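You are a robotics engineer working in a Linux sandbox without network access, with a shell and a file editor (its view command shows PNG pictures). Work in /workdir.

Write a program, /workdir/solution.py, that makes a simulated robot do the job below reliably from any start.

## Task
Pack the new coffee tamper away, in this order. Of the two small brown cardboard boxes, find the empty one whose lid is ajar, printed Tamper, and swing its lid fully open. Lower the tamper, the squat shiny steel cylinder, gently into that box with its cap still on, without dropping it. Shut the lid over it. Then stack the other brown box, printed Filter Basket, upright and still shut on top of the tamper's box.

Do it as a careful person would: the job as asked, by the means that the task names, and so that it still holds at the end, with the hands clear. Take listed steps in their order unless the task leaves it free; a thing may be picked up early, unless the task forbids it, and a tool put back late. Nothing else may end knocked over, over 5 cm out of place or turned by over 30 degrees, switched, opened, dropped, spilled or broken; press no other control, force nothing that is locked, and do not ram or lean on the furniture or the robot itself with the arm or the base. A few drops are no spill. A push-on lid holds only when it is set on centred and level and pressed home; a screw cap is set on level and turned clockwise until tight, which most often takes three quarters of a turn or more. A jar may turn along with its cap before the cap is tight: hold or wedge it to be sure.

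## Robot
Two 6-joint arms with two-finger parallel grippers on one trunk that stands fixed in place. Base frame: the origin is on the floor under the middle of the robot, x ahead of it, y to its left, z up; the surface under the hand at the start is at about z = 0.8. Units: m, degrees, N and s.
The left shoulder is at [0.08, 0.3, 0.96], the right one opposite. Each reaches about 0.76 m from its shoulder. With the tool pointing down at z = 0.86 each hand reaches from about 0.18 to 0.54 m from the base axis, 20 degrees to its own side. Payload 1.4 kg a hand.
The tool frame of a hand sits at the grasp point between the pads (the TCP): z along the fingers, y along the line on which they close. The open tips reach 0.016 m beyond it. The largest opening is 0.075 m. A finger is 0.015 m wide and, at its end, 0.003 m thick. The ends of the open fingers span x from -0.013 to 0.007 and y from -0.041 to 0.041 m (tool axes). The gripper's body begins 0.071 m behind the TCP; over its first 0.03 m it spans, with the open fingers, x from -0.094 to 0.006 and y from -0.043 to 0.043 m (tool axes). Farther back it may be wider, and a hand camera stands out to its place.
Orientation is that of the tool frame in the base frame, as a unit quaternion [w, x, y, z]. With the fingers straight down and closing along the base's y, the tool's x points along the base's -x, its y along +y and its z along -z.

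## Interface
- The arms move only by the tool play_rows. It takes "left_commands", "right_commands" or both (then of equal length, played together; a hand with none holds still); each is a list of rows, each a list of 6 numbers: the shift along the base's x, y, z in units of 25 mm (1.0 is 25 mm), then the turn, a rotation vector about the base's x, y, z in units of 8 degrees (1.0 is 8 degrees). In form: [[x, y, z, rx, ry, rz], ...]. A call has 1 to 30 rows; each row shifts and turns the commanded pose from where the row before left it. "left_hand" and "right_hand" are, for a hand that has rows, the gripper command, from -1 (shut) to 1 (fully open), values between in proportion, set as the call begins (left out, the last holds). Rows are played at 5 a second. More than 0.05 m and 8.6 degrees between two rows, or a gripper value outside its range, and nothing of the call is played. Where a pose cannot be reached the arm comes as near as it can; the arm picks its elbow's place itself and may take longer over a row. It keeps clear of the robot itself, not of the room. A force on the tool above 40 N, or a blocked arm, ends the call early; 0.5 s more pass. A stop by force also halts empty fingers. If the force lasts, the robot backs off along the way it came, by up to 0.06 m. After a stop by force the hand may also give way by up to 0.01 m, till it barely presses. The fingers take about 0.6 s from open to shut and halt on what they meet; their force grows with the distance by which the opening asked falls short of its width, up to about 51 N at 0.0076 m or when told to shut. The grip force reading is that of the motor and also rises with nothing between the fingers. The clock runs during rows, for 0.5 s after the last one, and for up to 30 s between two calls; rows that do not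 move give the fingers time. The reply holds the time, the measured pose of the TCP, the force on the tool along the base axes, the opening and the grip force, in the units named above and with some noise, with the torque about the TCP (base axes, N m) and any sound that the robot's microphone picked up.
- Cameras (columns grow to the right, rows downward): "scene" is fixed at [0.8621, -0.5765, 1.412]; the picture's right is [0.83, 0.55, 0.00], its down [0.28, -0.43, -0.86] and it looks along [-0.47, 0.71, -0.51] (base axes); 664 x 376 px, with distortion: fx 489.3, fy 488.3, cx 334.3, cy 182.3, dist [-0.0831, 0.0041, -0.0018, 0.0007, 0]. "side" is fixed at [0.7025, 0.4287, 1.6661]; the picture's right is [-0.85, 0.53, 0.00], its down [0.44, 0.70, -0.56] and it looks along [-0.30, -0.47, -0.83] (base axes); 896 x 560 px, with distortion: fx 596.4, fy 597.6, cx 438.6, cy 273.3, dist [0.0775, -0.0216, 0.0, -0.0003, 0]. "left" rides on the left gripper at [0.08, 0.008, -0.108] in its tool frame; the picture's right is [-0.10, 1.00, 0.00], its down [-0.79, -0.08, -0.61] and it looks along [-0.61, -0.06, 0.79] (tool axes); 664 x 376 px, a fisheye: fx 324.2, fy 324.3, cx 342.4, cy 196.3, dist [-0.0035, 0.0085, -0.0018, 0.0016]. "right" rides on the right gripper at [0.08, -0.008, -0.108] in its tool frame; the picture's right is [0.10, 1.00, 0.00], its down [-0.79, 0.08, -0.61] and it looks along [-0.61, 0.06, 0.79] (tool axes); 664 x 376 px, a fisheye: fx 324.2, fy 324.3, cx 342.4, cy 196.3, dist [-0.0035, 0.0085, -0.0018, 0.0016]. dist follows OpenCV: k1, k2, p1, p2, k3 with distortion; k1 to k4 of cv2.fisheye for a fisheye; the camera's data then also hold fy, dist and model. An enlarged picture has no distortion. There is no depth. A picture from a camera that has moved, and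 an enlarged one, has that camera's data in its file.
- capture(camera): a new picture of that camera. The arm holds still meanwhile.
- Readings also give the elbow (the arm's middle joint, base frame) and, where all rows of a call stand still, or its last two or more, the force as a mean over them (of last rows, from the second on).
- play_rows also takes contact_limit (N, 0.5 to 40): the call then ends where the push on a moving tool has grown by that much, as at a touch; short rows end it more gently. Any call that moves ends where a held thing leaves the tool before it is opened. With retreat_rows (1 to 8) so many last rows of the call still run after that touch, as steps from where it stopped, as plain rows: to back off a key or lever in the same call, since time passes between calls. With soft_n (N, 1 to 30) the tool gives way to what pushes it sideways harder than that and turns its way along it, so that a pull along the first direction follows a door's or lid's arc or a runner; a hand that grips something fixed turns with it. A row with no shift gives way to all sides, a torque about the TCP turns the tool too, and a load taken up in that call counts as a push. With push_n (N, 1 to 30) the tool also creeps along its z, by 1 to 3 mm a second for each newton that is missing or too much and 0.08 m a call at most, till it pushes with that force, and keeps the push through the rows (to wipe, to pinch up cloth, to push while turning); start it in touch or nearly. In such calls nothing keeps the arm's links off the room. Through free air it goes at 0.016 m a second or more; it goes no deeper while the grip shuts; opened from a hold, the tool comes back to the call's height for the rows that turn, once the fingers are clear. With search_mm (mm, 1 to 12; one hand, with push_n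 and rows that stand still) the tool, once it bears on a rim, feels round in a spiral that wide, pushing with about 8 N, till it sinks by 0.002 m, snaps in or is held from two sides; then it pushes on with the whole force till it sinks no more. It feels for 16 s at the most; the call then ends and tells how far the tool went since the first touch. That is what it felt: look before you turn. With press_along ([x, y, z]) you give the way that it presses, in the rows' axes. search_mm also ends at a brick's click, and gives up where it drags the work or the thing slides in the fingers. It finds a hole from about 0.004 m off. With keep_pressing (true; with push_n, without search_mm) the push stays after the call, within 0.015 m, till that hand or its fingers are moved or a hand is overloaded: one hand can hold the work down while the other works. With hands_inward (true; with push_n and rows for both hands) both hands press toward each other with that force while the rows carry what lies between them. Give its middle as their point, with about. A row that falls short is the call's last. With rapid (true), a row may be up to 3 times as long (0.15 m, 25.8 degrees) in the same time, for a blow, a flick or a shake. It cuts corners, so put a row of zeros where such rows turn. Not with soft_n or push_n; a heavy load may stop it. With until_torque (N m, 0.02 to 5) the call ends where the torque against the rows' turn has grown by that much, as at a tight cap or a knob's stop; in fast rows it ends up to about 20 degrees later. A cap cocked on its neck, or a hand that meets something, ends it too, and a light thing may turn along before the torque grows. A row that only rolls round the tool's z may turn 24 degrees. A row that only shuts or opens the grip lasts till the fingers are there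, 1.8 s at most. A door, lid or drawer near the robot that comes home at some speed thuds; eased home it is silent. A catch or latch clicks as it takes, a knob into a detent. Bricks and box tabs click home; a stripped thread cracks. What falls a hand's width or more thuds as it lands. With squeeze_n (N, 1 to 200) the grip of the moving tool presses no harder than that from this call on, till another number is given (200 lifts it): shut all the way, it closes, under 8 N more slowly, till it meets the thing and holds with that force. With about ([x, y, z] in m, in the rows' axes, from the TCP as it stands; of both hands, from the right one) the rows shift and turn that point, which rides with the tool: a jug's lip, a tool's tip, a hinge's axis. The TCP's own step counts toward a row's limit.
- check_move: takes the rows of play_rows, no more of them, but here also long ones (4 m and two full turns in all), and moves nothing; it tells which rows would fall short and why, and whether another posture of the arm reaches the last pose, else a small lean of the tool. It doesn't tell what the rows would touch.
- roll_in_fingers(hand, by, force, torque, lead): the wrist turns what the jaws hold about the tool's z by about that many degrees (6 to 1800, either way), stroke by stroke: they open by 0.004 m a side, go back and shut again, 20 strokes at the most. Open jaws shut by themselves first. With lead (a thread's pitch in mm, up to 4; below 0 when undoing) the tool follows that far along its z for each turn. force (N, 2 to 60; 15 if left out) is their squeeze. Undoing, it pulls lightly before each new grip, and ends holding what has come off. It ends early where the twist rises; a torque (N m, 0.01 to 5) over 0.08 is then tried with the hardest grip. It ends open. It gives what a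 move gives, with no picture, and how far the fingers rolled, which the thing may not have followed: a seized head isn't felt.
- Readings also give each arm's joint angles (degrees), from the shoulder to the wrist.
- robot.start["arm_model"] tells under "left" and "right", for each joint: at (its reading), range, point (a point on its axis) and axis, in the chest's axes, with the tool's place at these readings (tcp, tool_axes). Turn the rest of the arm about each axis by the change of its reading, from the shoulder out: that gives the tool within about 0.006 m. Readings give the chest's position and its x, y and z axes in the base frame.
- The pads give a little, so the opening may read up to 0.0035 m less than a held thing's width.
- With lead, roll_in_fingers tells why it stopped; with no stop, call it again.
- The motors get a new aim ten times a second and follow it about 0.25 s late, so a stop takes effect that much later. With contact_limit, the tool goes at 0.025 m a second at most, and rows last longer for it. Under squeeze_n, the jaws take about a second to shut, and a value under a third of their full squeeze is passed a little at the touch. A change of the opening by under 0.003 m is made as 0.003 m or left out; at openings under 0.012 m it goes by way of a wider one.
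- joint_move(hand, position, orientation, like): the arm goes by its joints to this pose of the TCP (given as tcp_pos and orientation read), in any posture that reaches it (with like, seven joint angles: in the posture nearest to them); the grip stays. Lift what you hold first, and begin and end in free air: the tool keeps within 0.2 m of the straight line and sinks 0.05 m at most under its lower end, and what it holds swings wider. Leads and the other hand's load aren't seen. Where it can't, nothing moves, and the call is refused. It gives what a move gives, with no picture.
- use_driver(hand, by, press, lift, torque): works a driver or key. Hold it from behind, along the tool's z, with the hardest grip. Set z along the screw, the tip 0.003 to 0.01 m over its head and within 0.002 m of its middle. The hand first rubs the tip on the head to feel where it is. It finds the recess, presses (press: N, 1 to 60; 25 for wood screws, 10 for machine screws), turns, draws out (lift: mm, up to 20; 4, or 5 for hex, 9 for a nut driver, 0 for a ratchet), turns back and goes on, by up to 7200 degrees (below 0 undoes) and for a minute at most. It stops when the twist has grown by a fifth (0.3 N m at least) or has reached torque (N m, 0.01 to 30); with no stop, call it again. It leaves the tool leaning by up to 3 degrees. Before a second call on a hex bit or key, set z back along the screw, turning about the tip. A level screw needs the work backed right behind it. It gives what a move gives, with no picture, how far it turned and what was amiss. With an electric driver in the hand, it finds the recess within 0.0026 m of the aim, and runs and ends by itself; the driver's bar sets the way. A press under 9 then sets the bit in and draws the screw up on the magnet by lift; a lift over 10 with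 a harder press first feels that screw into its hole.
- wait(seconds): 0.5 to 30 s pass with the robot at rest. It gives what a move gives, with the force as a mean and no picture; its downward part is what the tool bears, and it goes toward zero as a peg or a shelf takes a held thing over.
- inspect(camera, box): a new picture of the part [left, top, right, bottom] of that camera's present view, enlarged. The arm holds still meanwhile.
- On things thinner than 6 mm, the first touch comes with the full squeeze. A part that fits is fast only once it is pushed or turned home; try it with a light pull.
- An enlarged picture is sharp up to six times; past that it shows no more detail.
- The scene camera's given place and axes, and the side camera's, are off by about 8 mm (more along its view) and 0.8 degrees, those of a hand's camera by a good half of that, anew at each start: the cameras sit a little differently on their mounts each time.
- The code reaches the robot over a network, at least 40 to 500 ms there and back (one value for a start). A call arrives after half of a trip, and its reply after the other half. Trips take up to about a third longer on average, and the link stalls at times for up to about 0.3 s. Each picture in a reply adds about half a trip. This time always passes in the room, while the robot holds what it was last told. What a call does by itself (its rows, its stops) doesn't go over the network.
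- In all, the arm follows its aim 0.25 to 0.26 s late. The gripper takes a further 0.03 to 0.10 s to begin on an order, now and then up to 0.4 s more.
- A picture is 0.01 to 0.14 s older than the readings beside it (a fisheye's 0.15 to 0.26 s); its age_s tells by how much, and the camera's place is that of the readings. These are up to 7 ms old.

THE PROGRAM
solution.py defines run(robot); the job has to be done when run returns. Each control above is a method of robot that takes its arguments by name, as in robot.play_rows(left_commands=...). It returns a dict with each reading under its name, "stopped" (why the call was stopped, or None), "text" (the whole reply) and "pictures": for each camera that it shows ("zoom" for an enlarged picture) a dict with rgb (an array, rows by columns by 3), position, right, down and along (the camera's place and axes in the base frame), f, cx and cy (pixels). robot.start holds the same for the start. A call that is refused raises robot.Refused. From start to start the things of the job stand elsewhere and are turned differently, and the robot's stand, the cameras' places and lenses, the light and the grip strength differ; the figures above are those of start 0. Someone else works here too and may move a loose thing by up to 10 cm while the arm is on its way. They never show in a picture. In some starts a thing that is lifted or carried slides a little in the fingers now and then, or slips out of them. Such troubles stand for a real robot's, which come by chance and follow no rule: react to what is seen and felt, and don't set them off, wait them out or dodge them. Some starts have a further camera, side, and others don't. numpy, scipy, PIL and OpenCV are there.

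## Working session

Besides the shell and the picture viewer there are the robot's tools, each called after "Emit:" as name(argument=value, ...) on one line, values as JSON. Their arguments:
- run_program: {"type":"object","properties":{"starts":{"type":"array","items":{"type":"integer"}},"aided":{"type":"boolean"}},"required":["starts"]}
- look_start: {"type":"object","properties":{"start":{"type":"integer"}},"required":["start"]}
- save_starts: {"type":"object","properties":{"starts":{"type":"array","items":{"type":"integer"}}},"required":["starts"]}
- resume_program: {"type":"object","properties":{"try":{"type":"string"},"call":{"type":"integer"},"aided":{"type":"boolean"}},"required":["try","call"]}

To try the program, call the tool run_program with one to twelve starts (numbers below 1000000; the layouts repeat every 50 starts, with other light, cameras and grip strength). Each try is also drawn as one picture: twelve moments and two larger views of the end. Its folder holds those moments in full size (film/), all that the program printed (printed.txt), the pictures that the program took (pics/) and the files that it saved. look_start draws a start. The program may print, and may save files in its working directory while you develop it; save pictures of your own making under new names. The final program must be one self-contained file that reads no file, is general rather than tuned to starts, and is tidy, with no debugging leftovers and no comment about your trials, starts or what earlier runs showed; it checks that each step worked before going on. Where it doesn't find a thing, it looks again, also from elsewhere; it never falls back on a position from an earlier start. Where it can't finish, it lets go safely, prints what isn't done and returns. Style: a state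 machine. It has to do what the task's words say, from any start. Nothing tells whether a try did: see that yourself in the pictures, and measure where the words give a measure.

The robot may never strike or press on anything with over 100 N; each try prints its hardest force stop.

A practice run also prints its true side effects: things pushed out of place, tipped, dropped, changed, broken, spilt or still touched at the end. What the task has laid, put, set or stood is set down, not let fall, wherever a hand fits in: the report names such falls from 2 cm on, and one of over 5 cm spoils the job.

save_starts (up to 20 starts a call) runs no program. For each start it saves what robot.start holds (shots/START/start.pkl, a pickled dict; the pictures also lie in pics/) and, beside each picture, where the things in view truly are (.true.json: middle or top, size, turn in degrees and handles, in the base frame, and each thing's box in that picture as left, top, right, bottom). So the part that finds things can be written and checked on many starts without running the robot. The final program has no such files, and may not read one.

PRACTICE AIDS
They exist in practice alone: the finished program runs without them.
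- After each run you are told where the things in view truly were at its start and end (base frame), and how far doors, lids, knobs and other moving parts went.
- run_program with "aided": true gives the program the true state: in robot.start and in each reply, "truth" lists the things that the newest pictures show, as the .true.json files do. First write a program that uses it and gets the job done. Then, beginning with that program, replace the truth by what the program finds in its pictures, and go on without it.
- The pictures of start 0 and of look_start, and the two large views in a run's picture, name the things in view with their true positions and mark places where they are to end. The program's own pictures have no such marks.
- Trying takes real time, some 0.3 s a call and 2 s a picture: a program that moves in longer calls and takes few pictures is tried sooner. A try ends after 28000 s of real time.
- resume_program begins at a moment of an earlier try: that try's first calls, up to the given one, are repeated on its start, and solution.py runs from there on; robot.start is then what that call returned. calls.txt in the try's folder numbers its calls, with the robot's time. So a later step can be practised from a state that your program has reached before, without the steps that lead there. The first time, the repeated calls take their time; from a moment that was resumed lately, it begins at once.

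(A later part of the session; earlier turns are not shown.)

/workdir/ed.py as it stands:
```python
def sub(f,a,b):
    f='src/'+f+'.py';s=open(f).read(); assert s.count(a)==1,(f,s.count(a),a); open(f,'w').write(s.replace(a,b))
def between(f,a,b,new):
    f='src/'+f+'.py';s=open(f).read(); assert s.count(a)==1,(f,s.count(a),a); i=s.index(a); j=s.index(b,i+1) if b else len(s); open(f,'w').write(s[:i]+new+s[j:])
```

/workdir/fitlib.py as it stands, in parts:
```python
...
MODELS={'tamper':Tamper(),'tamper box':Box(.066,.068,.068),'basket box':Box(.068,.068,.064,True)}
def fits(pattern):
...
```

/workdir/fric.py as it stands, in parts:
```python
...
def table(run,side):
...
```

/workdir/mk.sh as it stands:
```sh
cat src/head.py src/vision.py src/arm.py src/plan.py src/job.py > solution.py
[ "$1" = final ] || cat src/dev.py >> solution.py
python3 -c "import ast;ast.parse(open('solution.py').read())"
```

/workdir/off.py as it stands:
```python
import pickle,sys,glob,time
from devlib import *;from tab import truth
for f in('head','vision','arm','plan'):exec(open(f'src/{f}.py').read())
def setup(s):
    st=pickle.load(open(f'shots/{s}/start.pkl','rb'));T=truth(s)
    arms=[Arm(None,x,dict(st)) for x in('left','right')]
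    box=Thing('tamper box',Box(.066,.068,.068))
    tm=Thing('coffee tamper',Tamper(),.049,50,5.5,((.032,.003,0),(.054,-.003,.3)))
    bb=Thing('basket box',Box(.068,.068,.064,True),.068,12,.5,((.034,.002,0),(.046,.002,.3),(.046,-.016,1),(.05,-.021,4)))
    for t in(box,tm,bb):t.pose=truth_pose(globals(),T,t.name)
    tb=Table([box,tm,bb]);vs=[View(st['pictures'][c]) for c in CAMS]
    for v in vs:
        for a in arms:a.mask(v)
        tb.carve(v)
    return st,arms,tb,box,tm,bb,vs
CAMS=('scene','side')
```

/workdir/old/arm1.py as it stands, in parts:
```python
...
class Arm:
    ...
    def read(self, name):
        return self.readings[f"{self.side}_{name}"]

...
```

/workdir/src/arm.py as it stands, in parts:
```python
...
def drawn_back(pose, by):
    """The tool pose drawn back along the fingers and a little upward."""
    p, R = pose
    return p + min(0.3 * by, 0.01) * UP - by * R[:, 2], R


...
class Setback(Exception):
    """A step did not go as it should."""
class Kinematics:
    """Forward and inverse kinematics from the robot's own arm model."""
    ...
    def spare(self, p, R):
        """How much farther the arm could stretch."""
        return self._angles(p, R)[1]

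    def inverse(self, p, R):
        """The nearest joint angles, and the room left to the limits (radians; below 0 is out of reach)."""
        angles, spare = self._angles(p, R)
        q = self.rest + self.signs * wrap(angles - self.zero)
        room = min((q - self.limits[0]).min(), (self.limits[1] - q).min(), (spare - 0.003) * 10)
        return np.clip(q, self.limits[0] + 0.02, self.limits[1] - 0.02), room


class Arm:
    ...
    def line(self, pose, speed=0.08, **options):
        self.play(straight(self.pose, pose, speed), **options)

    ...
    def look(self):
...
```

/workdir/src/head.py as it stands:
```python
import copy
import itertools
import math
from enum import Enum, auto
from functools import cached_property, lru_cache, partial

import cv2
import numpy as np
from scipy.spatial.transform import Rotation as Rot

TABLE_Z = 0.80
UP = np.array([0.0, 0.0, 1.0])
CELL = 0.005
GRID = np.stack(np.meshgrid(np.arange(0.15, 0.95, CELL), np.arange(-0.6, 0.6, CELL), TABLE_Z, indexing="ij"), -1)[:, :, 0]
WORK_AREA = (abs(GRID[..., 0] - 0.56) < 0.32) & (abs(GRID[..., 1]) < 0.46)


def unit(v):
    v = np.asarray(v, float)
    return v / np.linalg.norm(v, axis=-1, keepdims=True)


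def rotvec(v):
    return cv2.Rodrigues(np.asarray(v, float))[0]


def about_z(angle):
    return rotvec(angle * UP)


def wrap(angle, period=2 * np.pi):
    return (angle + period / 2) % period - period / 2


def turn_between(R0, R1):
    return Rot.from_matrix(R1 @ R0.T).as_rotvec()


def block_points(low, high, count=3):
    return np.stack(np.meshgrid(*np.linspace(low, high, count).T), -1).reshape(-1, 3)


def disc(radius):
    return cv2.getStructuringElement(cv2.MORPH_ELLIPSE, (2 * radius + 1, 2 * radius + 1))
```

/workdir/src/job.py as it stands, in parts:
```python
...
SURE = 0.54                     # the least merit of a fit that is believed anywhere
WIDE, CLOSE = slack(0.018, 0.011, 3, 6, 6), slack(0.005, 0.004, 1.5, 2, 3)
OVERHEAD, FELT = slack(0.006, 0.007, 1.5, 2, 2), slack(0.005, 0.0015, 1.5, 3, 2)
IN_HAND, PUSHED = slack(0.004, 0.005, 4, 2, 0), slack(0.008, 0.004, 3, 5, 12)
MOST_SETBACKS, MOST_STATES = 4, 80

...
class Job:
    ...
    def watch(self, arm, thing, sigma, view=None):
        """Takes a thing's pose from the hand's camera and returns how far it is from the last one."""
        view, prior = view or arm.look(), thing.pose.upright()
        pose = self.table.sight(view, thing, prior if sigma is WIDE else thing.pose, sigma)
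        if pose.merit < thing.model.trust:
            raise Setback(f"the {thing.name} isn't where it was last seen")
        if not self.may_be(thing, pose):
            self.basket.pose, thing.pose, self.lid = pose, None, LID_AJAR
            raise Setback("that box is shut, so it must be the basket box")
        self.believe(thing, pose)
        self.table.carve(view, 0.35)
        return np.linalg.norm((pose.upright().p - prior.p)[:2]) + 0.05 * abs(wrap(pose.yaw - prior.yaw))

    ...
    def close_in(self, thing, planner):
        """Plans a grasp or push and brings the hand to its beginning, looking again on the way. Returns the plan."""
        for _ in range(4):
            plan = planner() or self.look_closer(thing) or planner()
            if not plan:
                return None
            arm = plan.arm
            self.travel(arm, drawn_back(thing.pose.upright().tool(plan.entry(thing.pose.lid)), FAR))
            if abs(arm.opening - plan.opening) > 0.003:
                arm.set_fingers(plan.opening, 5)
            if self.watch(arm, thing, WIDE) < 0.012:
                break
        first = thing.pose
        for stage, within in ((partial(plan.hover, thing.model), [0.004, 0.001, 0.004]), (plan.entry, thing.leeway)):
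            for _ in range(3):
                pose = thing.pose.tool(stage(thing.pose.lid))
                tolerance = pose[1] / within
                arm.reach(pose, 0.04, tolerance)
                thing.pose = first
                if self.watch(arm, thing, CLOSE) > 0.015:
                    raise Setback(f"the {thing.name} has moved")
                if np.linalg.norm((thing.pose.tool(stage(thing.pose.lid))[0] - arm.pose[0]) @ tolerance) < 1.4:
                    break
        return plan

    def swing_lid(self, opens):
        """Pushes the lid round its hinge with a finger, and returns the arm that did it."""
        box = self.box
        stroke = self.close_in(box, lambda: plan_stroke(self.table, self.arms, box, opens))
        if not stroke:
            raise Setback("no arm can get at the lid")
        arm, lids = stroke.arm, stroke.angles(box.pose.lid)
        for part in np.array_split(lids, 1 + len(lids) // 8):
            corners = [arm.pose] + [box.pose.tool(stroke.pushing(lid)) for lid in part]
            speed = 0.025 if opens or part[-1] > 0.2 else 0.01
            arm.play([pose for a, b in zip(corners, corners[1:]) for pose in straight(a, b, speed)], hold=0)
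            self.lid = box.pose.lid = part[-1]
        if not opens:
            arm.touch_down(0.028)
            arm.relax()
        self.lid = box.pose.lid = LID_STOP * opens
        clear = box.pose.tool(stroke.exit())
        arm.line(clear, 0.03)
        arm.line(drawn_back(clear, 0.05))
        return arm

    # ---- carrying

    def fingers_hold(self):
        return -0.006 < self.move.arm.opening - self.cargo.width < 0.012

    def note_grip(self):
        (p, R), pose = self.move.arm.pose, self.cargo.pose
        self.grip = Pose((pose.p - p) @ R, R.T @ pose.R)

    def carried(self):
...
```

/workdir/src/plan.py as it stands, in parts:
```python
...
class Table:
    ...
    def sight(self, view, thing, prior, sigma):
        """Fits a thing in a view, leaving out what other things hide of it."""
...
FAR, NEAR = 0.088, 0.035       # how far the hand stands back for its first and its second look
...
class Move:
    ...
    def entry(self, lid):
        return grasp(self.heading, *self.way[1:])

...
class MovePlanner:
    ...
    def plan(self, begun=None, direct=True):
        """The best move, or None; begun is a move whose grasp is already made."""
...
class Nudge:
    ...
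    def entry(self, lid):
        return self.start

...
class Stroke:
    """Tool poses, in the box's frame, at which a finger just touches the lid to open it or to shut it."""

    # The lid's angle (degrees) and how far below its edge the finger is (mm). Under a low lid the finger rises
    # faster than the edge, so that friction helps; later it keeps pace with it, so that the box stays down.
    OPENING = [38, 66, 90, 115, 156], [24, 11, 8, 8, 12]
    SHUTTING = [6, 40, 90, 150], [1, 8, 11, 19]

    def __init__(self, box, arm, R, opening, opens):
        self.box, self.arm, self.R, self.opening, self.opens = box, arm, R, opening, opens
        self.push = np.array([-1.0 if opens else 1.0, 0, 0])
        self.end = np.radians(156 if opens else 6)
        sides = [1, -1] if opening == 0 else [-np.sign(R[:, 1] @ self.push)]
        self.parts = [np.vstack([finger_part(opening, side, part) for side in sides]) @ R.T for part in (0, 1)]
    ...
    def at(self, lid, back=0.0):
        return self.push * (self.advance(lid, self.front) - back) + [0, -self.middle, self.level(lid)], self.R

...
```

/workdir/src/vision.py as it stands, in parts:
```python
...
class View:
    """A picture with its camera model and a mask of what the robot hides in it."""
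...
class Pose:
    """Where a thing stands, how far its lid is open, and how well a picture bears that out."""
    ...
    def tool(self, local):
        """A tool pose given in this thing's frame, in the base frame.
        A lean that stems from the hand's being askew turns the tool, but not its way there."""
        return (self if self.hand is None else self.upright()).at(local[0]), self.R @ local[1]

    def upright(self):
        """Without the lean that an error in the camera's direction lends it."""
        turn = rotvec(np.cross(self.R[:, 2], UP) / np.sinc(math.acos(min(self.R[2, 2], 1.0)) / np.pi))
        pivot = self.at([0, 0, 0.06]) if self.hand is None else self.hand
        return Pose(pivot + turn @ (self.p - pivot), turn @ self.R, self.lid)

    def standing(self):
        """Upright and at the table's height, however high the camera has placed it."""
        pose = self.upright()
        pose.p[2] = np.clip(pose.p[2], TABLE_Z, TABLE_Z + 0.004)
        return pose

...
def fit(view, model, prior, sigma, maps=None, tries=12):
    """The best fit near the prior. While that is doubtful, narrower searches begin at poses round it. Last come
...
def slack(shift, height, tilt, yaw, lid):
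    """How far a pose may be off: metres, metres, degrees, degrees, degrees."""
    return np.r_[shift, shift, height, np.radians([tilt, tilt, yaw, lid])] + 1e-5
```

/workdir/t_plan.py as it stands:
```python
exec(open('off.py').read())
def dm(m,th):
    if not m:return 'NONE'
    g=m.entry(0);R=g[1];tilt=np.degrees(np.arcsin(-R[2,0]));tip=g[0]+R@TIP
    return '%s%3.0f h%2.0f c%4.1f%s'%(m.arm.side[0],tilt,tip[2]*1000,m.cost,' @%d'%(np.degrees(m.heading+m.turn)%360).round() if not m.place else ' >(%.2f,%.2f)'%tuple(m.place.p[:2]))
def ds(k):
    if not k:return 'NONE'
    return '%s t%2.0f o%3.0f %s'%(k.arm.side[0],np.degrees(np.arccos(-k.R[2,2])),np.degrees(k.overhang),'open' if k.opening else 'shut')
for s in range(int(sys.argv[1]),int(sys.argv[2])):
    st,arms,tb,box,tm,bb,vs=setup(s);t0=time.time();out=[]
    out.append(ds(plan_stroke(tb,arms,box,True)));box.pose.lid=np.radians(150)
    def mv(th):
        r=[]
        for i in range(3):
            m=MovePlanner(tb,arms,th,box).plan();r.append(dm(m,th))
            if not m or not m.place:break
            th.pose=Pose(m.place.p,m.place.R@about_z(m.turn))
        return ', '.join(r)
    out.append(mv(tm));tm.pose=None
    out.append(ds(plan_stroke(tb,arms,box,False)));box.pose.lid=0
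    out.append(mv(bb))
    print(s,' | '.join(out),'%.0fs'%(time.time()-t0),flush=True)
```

View /workdir/v/a.png

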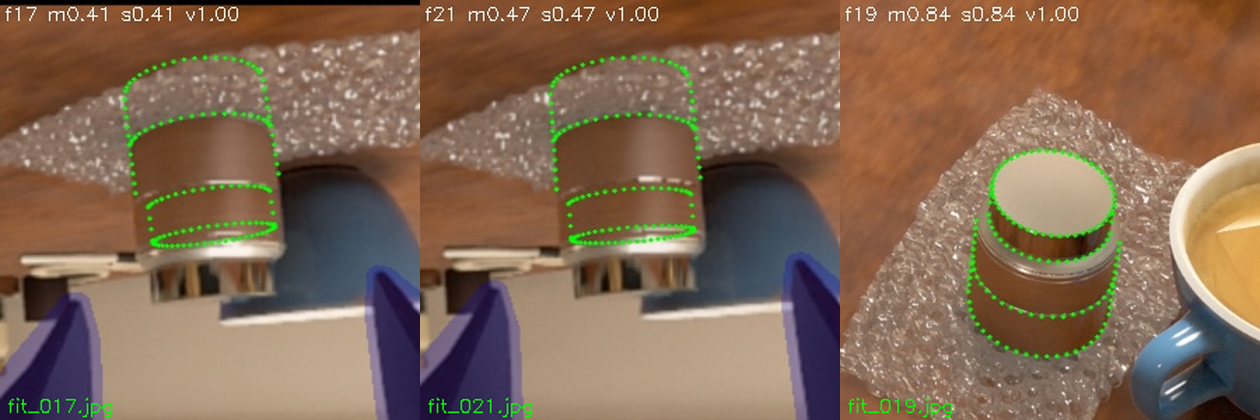

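```bash
cd /workdir; cat > t_first.py <<'E'
from fitlib import *
TN={'tamper':'coffee tamper'}
def truth(f):
    t=f['truth'].get(TN.get(f['name'],f['name']))
    if not t:return None
    return np.array(t['centre'])-[0,0,.040 if f['name']=='tamper' else t['size'][2]/2]
if not os.path.exists('v/first.pkl'):
    D=[];last={}
    for pat in ('runs/02[0-8]*',):
      for r,i,f,c,v,p in fits(pat):
        k=(r,f['name']);T=truth(f)
        if T is None:continue
        if not v.fisheye:
            if p.merit>0.55 and np.linalg.norm(p.p-T)<0.04 and f['fn']=='recognise':last[k]=(p,v.p,T)
        elif k in last and f['fn']=='fit':
            q,cam,T0=last.pop(k)
            if np.linalg.norm(T0-T)<0.003:
                D.append((r,i,cv2.imencode('.png',v.rgb)[1],{a:x for a,x in v.__dict__.items() if a in('p','R','f','c','k','h','w','fisheye','hand')},np.packbits(v.blocked),q.__dict__,p.__dict__,f['name'],T,cam))
    pickle.dump(D,open('v/first.pkl','wb'))
D=pickle.load(open('v/first.pkl','rb'))
def load(d):
    v=View.__new__(View);v.__dict__.update(d[3],rgb=cv2.imdecode(d[2],1),hand=None);v.blocked=np.unpackbits(d[4])[:v.h*v.w].reshape(v.h,v.w)
    return v,Pose(d[5]['p'],d[5]['R'],d[5]['lid']),Pose(d[6]['p'],d[6]['R'],d[6]['lid'])
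if __name__=='__main__':
  np.set_printoptions(suppress=True,precision=1)
  for name in MODELS:
    E=[]
    for d in D:
        if d[7]!=name or d[6]['merit']<0.55:continue
        q,p=Pose(d[5]['p'],d[5]['R']),Pose(d[6]['p'],d[6]['R']);top=lambda x:x.at([0,0,.06])
        u=q.upright();s=q.standing();ray=top(u)-d[9];sl=top(u)+ray*(s.p[2]-u.p[2])/ray[2]
        E.append(np.r_[top(p)-top(u),top(p)-top(s),top(p)-sl,top(p)-d[8]-[0,0,.06],sl-d[8]-[0,0,.06],top(u)-d[8]-[0,0,.06]]*1000)
    E=np.array(E).reshape(len(E),-1,3);print(name,len(E))
    for j,n in enumerate(['upright','standing','slid','hand-true','slid-true','fixed-true']):print('  %-10s'%n,'mean',E[:,j].mean(0),'sd',E[:,j].std(0),'max',abs(E[:,j]).max(0))
E
python t_first.py
```

```text
tamper 59
  upright    mean [4.4 3.9 6.4] sd [ 7.4 10.  11. ] max [19.7 25.1 31.8]
  standing   mean [4.4 3.9 5.4] sd [ 7.4 10.  10.4] max [19.7 25.1 26. ]
  slid       mean [4.8 3.5 5.4] sd [ 7.6  9.9 10.4] max [23.3 25.3 26. ]
  hand-true  mean [3.6 0.8 2.3] sd [ 3.6  4.5 10.4] max [15.1 11.8 22.7]
  slid-true  mean [-1.2 -2.7 -3.1] sd [7.5 8.1 1.6] max [19.3 23.1  5. ]
  fixed-true mean [-0.7 -3.1 -4.1] sd [7.2 8.1 4.8] max [15.8 23.1 14.5]
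tamper box 104
  upright    mean [ 1.4 10.   3.8] sd [11.1 48.3 10.1] max [ 69.5 490.9  30.3]
  standing   mean [ 1.4 10.  -0.3] sd [11.1 48.3  6.8] max [ 69.5 490.9  27.6]
  slid       mean [-0.   7.7 -0.3] sd [11.8 49.1  6.8] max [ 69.5 490.9  27.6]
  hand-true  mean [1.2 5.8 0.4] sd [ 9.3 48.2  6.6] max [ 75.3 491.4  26.2]
  slid-true  mean [ 1.2 -1.9  0.7] sd [ 7.8 10.2  1.5] max [21.  39.9  5. ]
  fixed-true mean [-0.3 -4.1 -3.4] sd [6.9 8.  7.5] max [17.5 21.5 29.3]
basket box 55
  upright    mean [3.5 0.5 3.7] sd [ 7.2  7.6 12.7] max [16.9 25.  28.3]
  standing   mean [3.5 0.5 0.1] sd [ 7.2  7.6 11.3] max [16.9 25.  25.3]
  slid       mean [ 3.8 -0.2  0.1] sd [ 7.4  7.9 11.3] max [17.9 19.  25.3]
  hand-true  mean [ 2.9 -0.1  0.9] sd [ 2.5  3.6 11. ] max [ 8.9 10.3 22.3]
  slid-true  mean [-0.9  0.2  0.8] sd [7.3 6.9 1.3] max [18.2 20.3  4. ]
  fixed-true mean [-0.6 -0.6 -2.8] sd [7.1 6.4 5.4] max [15.8 18.3 18.2]
```

```bash
cd /workdir; cat > t_first2.py <<'E'
from t_first import *
import time
sig=slack(*eval(sys.argv[1]));bad=0;t0=time.time();n=0
rng=np.random.default_rng(1)
for d in D:
    if d[7] not in sys.argv[2].split(','):continue
    v,q,p=load(d);m=MODELS[d[7]];s=q.standing()
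    res=[]
    for k in range(3):
        pr=Pose(s.p+(rng.normal(size=3)*[.006,.006,.005] if k else 0),s.R,s.lid)
        res.append(fit(v,m,pr,sig))
    best=max(res+[p],key=lambda x:x.merit if x is not p else d[6]['merit']);n+=3
    top=lambda x:x.at([0,0,.06])
    for k,g in enumerate(res):
        e=np.linalg.norm(top(g)-top(best))
        if e>0.007 or g.merit<m.trust+0.05:bad+=1;print(d[0],d[1],d[7],k,'logged %.2f now %.2f off %.0f'%(d[6]['merit'],g.merit,e*1000),((top(best)-top(s))*1000).round())
print('bad',bad,'of',n,round(time.time()-t0))
E
python t_first2.py "(0.018,0.011,3,6,6)" tamper | tail -12 & python t_first2.py "(0.016,0.015,3,6,6)" tamper | tail -12 > v/b.txt; wait; cat v/b.txt
```

```text
028_start230 17 tamper 1 logged 0.41 now 0.44 off 0 [ 6. -8. 15.]
028_start230 17 tamper 2 logged 0.41 now 0.42 off 36 [ 6. -8. 15.]
028_start230 21 tamper 0 logged 0.47 now 0.47 off 0 [ 7. -8. 15.]
028_start230 21 tamper 1 logged 0.47 now 0.47 off 0 [ 7. -8. 15.]
028_start230 21 tamper 2 logged 0.47 now 0.47 off 0 [ 7. -8. 15.]
028_start230 25 tamper 0 logged 0.44 now 0.44 off 26 [ 7. -8. 39.]
028_start230 25 tamper 2 logged 0.44 now 0.44 off 26 [ 7. -8. 39.]
028_start230 29 tamper 0 logged 0.45 now 0.45 off 27 [ 6. -8. 40.]
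028_start230 29 tamper 1 logged 0.45 now 0.45 off 27 [ 6. -8. 40.]
028_start230 33 tamper 0 logged 0.40 now 0.44 off 24 [ 5. -8. 40.]
028_start230 33 tamper 2 logged 0.40 now 0.44 off 54 [ 5. -8. 40.]
bad 15 of 195 132
021_start45 20 tamper 0 logged 0.64 now 0.65 off 9 [-7. -7. 21.]
027_start18 12 tamper 0 logged 0.52 now 0.53 off 0 [  1. -10.   9.]
027_start18 12 tamper 2 logged 0.52 now 0.53 off 0 [  1. -10.   9.]
bad 3 of 195 126
```

```bash
cd /workdir; python t_first2.py "(0.018,0.011,3,6,6)" "tamper box,basket box" | tail -12 & python t_first2.py "(0.016,0.015,3,6,6)" "tamper box,basket box" | tail -12 > v/b.txt; wait; cat v/b.txt
```

```text
023_start119 74 tamper box 1 logged 0.29 now 0.19 off 5 [-3.  8. -3.]
023_start119 74 tamper box 2 logged 0.29 now 0.22 off 9 [-3.  8. -3.]
023_start119 87 tamper box 0 logged 0.36 now 0.22 off 8 [-3.  8. -4.]
023_start119 87 tamper box 1 logged 0.36 now 0.23 off 9 [-3.  8. -4.]
023_start119 87 tamper box 2 logged 0.36 now 0.23 off 8 [-3.  8. -4.]
023_start119 99 tamper box 0 logged 0.32 now 0.21 off 2 [-9.  8. -2.]
023_start119 99 tamper box 1 logged 0.32 now 0.21 off 2 [-9.  8. -2.]
023_start119 99 tamper box 2 logged 0.32 now 0.21 off 2 [-9.  8. -2.]
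023_start16 45 tamper box 0 logged 0.74 now 0.72 off 8 [-3. -2. -5.]
023_start8 63 tamper box 1 logged 0.88 now 0.79 off 22 [ -6.   6. -28.]
027_start18 7 tamper box 1 logged 0.71 now 0.71 off 8 [ -5. -13.   7.]
bad 35 of 501 218
023_start119 74 tamper box 2 logged 0.29 now 0.22 off 9 [-3.  8. -3.]
023_start119 87 tamper box 0 logged 0.36 now 0.23 off 9 [-3.  8. -4.]
023_start119 87 tamper box 1 logged 0.36 now 0.23 off 9 [-3.  8. -4.]
023_start119 87 tamper box 2 logged 0.36 now 0.24 off 9 [-3.  8. -4.]
023_start119 99 tamper box 0 logged 0.32 now 0.20 off 2 [-9.  8. -2.]
023_start119 99 tamper box 1 logged 0.32 now 0.21 off 2 [-9.  8. -2.]
023_start119 99 tamper box 2 logged 0.32 now 0.21 off 2 [-9.  8. -2.]
023_start14 7 tamper box 0 logged 0.76 now 0.72 off 9 [  3.  -5. -10.]
023_start14 7 tamper box 1 logged 0.76 now 0.72 off 9 [  3.  -5. -10.]
027_start18 7 tamper box 1 logged 0.71 now 0.71 off 8 [ -5. -13.   7.]
027_start18 7 tamper box 2 logged 0.71 now 0.71 off 8 [ -5. -13.   7.]
bad 40 of 501 216
```

```bash
cd /workdir; cat > t_cmd.py <<'E'
import sys,glob,pickle
for f in('head','vision','arm'):exec(open(f'src/{f}.py').read())
def series(r,h):
    log,start=pickle.load(open(r+'/log.pkl','rb'))
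    kin=Kinematics(start['arm_model'][h],np.array(start['chest position']))
    pose=lambda st:(np.array(st[h+'_tcp_pos']),Rot.from_quat(np.roll(st[h+'_orientation'],-1)).as_matrix())
    p,R=pose(start);out=[]
    for i,(name,kw,st,_) in enumerate(log):
        if name!='play_rows' or h+'_commands' not in kw:continue
        Q=[]
        for row in np.array(kw[h+'_commands']):
            p=p+row[:3]*.025;R=rotvec(np.radians(row[3:]*8))@R;Q.append(kin.inverse(p,R)[0])
        out.append((i+1,np.degrees(Q),np.delete(st[h+'_joint angles'],2),kin.spare(p,R),kin.spare(*pose(st)),np.degrees(kin.inverse(*pose(st))[0])))
    return out
if __name__=='__main__':
    k=sys.argv[1].split('.');r=glob.glob('runs/%03d_*start%s'%(int(k[0]),k[1]))[0]
    np.set_printoptions(suppress=True,linewidth=200,precision=1)
    for n,Q,q,sc,sm,qi in series(r,sys.argv[2]):
        if int(sys.argv[3])<=n<=int(sys.argv[4]):print(n,'cmd',Q[-1][1:4],'meas',q[1:4],'ik',qi[1:4],'cmd-ik',(Q[-1]-qi)[1:4],'spare %.1f %.1f'%(sc*1000,sm*1000))
E
python t_cmd.py 28.119 right 1 34
```

```text
4 cmd [24.  77.  78.4] meas [24.4 78.  77.6] ik [24.4 78.1 77.6] cmd-ik [-0.4 -1.1  0.8] spare 76.6 79.2
6 cmd [-27.9 123.4  58.8] meas [-27.6 123.   59.2] ik [-27.6 122.9  59.3] cmd-ik [-0.3  0.5 -0.5] spare 218.7 217.0
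13 cmd [50.5 38.5 74.7] meas [50.  39.2 74.3] ik [49.7 39.8 73.9] cmd-ik [ 0.8 -1.3  0.8] spare 12.0 13.3
15 cmd [51.  35.7 76.3] meas [50.2 36.4 75.8] ik [50.4 35.9 76.1] cmd-ik [ 0.6 -0.2  0.2] spare 9.4 9.6
17 cmd [56.3 37.  70.4] meas [56.  36.2 71.1] ik [55.9 36.4 71. ] cmd-ik [ 0.4  0.6 -0.6] spare 10.6 10.0
18 cmd [56.5 37.2 70.3] meas [56.  38.4 69.7] ik [55.9 38.6 69.5] cmd-ik [ 0.6 -1.4  0.8] spare 10.8 12.1
19 cmd [54.4 37.1 70.4] meas [55.1 37.3 70.3] ik [55.1 37.4 70.3] cmd-ik [-0.7 -0.2  0.2] spare 10.7 10.9
20 cmd [56.1 37.8 70.4] meas [55.4 38.4 70. ] ik [55.5 38.2 70.1] cmd-ik [ 0.6 -0.4  0.3] spare 11.3 11.7
21 cmd [54.4 37.7 70.4] meas [55.  37.1 70.9] ik [54.8 37.5 70.7] cmd-ik [-0.4  0.2 -0.3] spare 11.2 11.1
22 cmd [56.4 37.6 70.4] meas [55.8 37.4 70.7] ik [55.5 37.9 70.4] cmd-ik [ 0.9 -0.2  0.1] spare 11.2 11.4
23 cmd [54.7 37.7 70.4] meas [55.3 38.6 69.9] ik [55.4 38.5 70. ] cmd-ik [-0.6 -0.8  0.4] spare 11.2 12.0
25 cmd [54.2 37.7 70.3] meas [55.2 38.  70.2] ik [55.4 37.7 70.4] cmd-ik [-1.2 -0.  -0.1] spare 11.2 11.3
27 cmd [56.3 45.8 60.4] meas [55.9 46.3 60.1] ik [55.9 46.4 60.1] cmd-ik [ 0.4 -0.6  0.3] spare 20.1 20.8
29 cmd [48.6 50.2 63.3] meas [49.8 49.5 63.2] ik [49.8 49.4 63.4] cmd-ik [-1.2  0.8 -0.1] spare 25.8 24.8
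30 cmd [40.6 60.9 60. ] meas [41.8 60.  60.7] ik [41.7 60.1 60.6] cmd-ik [-1.1  0.8 -0.6] spare 43.2 41.7
31 cmd [33.2 72.5 55.8] meas [34.4 71.4 56.4] ik [34.4 71.5 56.3] cmd-ik [-1.2  0.9 -0.6] spare 66.2 64.3
32 cmd [27.2 84.  50. ] meas [28.1 83.5 50.4] ik [28.  83.6 50.4] cmd-ik [-0.8  0.4 -0.4] spare 94.0 92.9
33 cmd [24.1 93.5 43.5] meas [24.9 92.9 44. ] ik [24.9 92.8 44.2] cmd-ik [-0.8  0.6 -0.7] spare 119.9 118.1
34 cmd [27.  90.6 44.6] meas [26.6 90.7 44.5] ik [26.6 90.9 44.4] cmd-ik [ 0.4 -0.3  0.3] spare 111.8 112.5
```

```bash
cd /workdir; cat t_open.py; for r in 28 27 24; do python t_open.py $r OPEN_LID | cut -c1-210; done
```

```text
import glob,re,sys
for r in sorted(glob.glob('runs/0*')):
    if int(r[5:8])<int(sys.argv[1]): continue
    try: L=open(r+'/out.txt').read().split('\n')
    except: continue
    st=None;cur=None
    for l in L+['== END #0']:
        if l.startswith('=='):
            if cur and cur[1]: print(r[5:],st[:4],cur[0],' '.join(cur[1][-9:]))
            st=l.split()[1]; cur=['',[]] if st in sys.argv[2:] else None
        elif cur is not None:
            if l.startswith('  plan'): cur[0]=re.sub(r"[',()]",'',l[7:])
            m=re.search(r'\]/(\d+) L([\d.]+)',l)
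            if m:
                s='%s/%.0f'%(m.group(1),float(m.group(2)))
                if not cur[1] or cur[1][-1]!=s: cur[1].append(s)
028_start119 OPEN right tilt 30 over 15 0.075 0/44 2/48 10/51 22/49 59/38 90/52
028_start224 OPEN right tilt 22 over -20 0.075 0/44 0/58 0/83 0/108 0/130 2/150 1/150 0/150
028_start225 OPEN right tilt 22 over -10 0.075 0/44 0/59 0/84 0/107 0/128 2/150 0/150
028_start226 OPEN right tilt 41 over -16 0.075 0/44 0/58 0/84 0/107 0/129 2/150 1/150 0/150
028_start227 OPEN right tilt 30 over -11 0.075 0/44 0/60 0/84 0/109 0/132 4/150 2/150 0/150
028_start229 OPEN right tilt 22 over -21 0.075 0/44 0/59 0/83 0/107 0/131 2/150 0/150
028_start230 OPEN right tilt 30 over -6 0.075 0/44 0/58 0/82 0/106 0/127 3/150 0/150
028_start231 OPEN right tilt 17 over -11 0.075 0/44 0/62 0/86 0/110 0/136 3/150 2/150 0/150
028_start232 OPEN left tilt 46 over -9 0.0 0/44 0/59 0/83 0/107 0/128 4/150 3/150 0/150
028_start233 OPEN right tilt 38 over -7 0.075 0/44 0/59 0/85 0/106 0/131 3/150 0/150
027_start119 OPEN right tilt 30 over 15 0.075 0/44 0/54 1/78 0/106 0/130 2/150 0/150
027_start18 OPEN left tilt 70 over -11 0.075 0/44 0/59 0/84 0/107 0/128 4/150 5/150 0/150
027_start20 OPEN left tilt 38 over -10 0.0 0/44 0/58 0/84 0/107 0/127 4/150 0/150
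027_start71 OPEN right tilt 44 over -10 0.0 0/44 0/57 0/81 0/107 0/124 3/150 1/150 0/150
027_start72 OPEN right tilt 30 over -13 0.0 0/44 0/42
027_start72 OPEN right tilt 52 over -17 0.0 0/42 0/62 0/85 0/108 0/127 1/150 0/150
027_start78 OPEN right tilt 30 over -13 0.0 0/44 0/58 0/83 0/107 0/128 2/150 1/150 0/150
027_start84 OPEN right tilt 30 over -14 0.0 0/44 0/58 0/83 0/110 0/130 5/150 3/150 0/150
027_start97 OPEN right tilt 22 over -22 0.075 0/44 0/43
027_start97 OPEN right tilt 22 over -21 0.075 0/43 0/56 0/84 0/107 0/128 2/150 0/150
028_start119 OPEN right tilt 30 over 15 0.075 0/44 2/48 10/51 22/49 59/38 90/52
028_start224 OPEN right tilt 22 over -20 0.075 0/44 0/58 0/83 0/108 0/130 2/150 1/150 0/150
028_start225 OPEN right tilt 22 over -10 0.075 0/44 0/59 0/84 0/107 0/128 2/150 0/150
028_start226 OPEN right tilt 41 over -16 0.075 0/44 0/58 0/84 0/107 0/129 2/150 1/150 0/150
028_start227 OPEN right tilt 30 over -11 0.075 0/44 0/60 0/84 0/109 0/132 4/150 2/150 0/150
028_start229 OPEN right tilt 22 over -21 0.075 0/44 0/59 0/83 0/107 0/131 2/150 0/150
028_start230 OPEN right tilt 30 over -6 0.075 0/44 0/58 0/82 0/106 0/127 3/150 0/150
028_start231 OPEN right tilt 17 over -11 0.075 0/44 0/62 0/86 0/110 0/136 3/150 2/150 0/150
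028_start232 OPEN left tilt 46 over -9 0.0 0/44 0/59 0/83 0/107 0/128 4/150 3/150 0/150
028_start233 OPEN right tilt 38 over -7 0.075 0/44 0/59 0/85 0/106 0/131 3/150 0/150
024_start119 OPEN right tilt 30 over 15 0.075 0/44 0/42
024_start119 OPEN right tilt 14 over 11 0.075 0/42 0/55 0/83 0/108 0/131 2/150 0/150
024_start13 OPEN left tilt 78 over -5 0.075 0/44 0/62 0/85 0/110 0/132 2/150 0/150
024_start140 OPEN right tilt 37 over -4 0.075 0/44 0/60 0/84 0/109 0/133 3/150 0/150
024_start21 OPEN right tilt 44 over -9 0.0 0/44 0/59 0/83 0/108 0/127 2/150 1/150 0/150
024_start22 OPEN right tilt 30 over -13 0.0 0/44 0/60 0/84 0/107 0/130 3/150 1/150 0/150
024_start28 OPEN right tilt 30 over -13 0.0 0/44 0/58 0/84 0/108 0/132 4/150 3/150 0/150
024_start34 OPEN right tilt 22 over -22 0.075 0/44 0/59 0/86 0/107 0/131 2/150 0/150
024_start47 OPEN right tilt 22 over -22 0.075 0/44 0/59 0/83 0/109 1/128 2/150 0/150
027_start119 OPEN right tilt 30 over 15 0.075 0/44 0/54 1/78 0/106 0/130 2/150 0/150
027_start18 OPEN left tilt 70 over -11 0.075 0/44 0/59 0/84 0/107 0/128 4/150 5/150 0/150
027_start20 OPEN left tilt 38 over -10 0.0 0/44 0/58 0/84 0/107 0/127 4/150 0/150
027_start71 OPEN right tilt 44 over -10 0.0 0/44 0/57 0/81 0/107 0/124 3/150 1/150 0/150
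027_start72 OPEN right tilt 30 over -13 0.0 0/44 0/42
027_start72 OPEN right tilt 52 over -17 0.0 0/42 0/62 0/85 0/108 0/127 1/150 0/150
027_start78 OPEN right tilt 30 over -13 0.0 0/44 0/58 0/83 0/107 0/128 2/150 1/150 0/150
027_start84 OPEN right tilt 30 over -14 0.0 0/44 0/58 0/83 0/110 0/130 5/150 3/150 0/150
027_start97 OPEN right tilt 22 over -22 0.075 0/44 0/43
027_start97 OPEN right tilt 22 over -21 0.075 0/43 0/56 0/84 0/107 0/128 2/150 0/150
028_start119 OPEN right tilt 30 over 15 0.075 0/44 2/48 10/51 22/49 59/38 90/52
028_start224 OPEN right tilt 22 over -20 0.075 0/44 0/58 0/83 0/108 0/130 2/150 1/150 0/150
028_start225 OPEN right tilt 22 over -10 0.075 0/44 0/59 0/84 0/107 0/128 2/150 0/150
028_start226 OPEN right tilt 41 over -16 0.075 0/44 0/58 0/84 0/107 0/129 2/150 1/150 0/150
028_start227 OPEN right tilt 30 over -11 0.075 0/44 0/60 0/84 0/109 0/132 4/150 2/150 0/150
028_start229 OPEN right tilt 22 over -21 0.075 0/44 0/59 0/83 0/107 0/131 2/150 0/150
028_start230 OPEN right tilt 30 over -6 0.075 0/44 0/58 0/82 0/106 0/127 3/150 0/150
028_start231 OPEN right tilt 17 over -11 0.075 0/44 0/62 0/86 0/110 0/136 3/150 2/150 0/150
028_start232 OPEN left tilt 46 over -9 0.0 0/44 0/59 0/83 0/107 0/128 4/150 3/150 0/150
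028_start233 OPEN right tilt 38 over -7 0.075 0/44 0/59 0/85 0/106 0/131 3/150 0/150
```

```bash
cd /workdir; python - <<'E'
from ed import *
sub('job',"WIDE, CLOSE = slack(0.018, 0.011, 3, 6, 6)","WIDE, CLOSE = slack(0.017, 0.015, 3, 6, 6)")
sub('job',"""        view, prior = view or arm.look(), thing.pose.upright()
""","""        view, prior = view or arm.look(), thing.pose.standing()
""")
sub('job',"drawn_back(thing.pose.upright().tool(plan.entry(thing.pose.lid)), FAR)","drawn_back(thing.pose.standing().tool(plan.entry(thing.pose.lid)), FAR)")
sub('job',"""            self.lid = box.pose.lid = part[-1]
        if not opens:
""","""            self.lid = box.pose.lid = part[-1]
            if part[-1] != stroke.end and not self.lid_follows(arm, opens):
                arm.line(corners[0], 0.025)
                arm.line(box.pose.tool(stroke.at(part[0], 0.02)), 0.025)
                raise Setback("the lid doesn't follow the finger")
        if not opens:
""")
sub('job',"""    # ---- carrying
""","""    def lid_follows(self, arm, opens):
        \"\"\"Whether the lid, as far as it shows, has come as far as it was pushed, and the box has stayed down.\"\"\"
        pose = self.box.pose
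        seen = self.table.sight(arm.look(), self.box, pose, slack(0.006, 0.004, 4, 3, 10))
        lag, lean = (pose.lid - seen.lid) * (1 if opens else -1), abs(seen.R[:, 2] @ pose.R[:, 0])
        return seen.merit < self.box.model.trust or (lag < np.radians(12) and lean < np.radians(6))

    # ---- carrying
""")
sub('plan',"[24, 11, 8, 8, 12]","[24, 14, 10, 9, 12]")
sub('job',"MOST_SETBACKS, MOST_STATES = 4, 80","MOST_SETBACKS, MOST_STATES = 6, 80")
E
python t_plan.py 0 50 > v/plan_after.txt 2>&1;  diff <(sed 's/ [0-9]*s$//;s/c *[0-9.]*//g' v/plan_before.txt) <(sed 's/ [0-9]*s$//;s/c *[0-9.]*//g' v/plan_after.txt) | grep '^[<>]' | cut -c1-30 | paste -s -d' ' | cut -c1-900; sh mk.sh
```

```text
< 21 r t44 o -9 shut | l 63 h6 > 21 r t44 o -9 shut | l 63 h6 < 30 r t30 o-11 open | l 61 h6 > 30 r t30 o-11 open | l 58 h6
```

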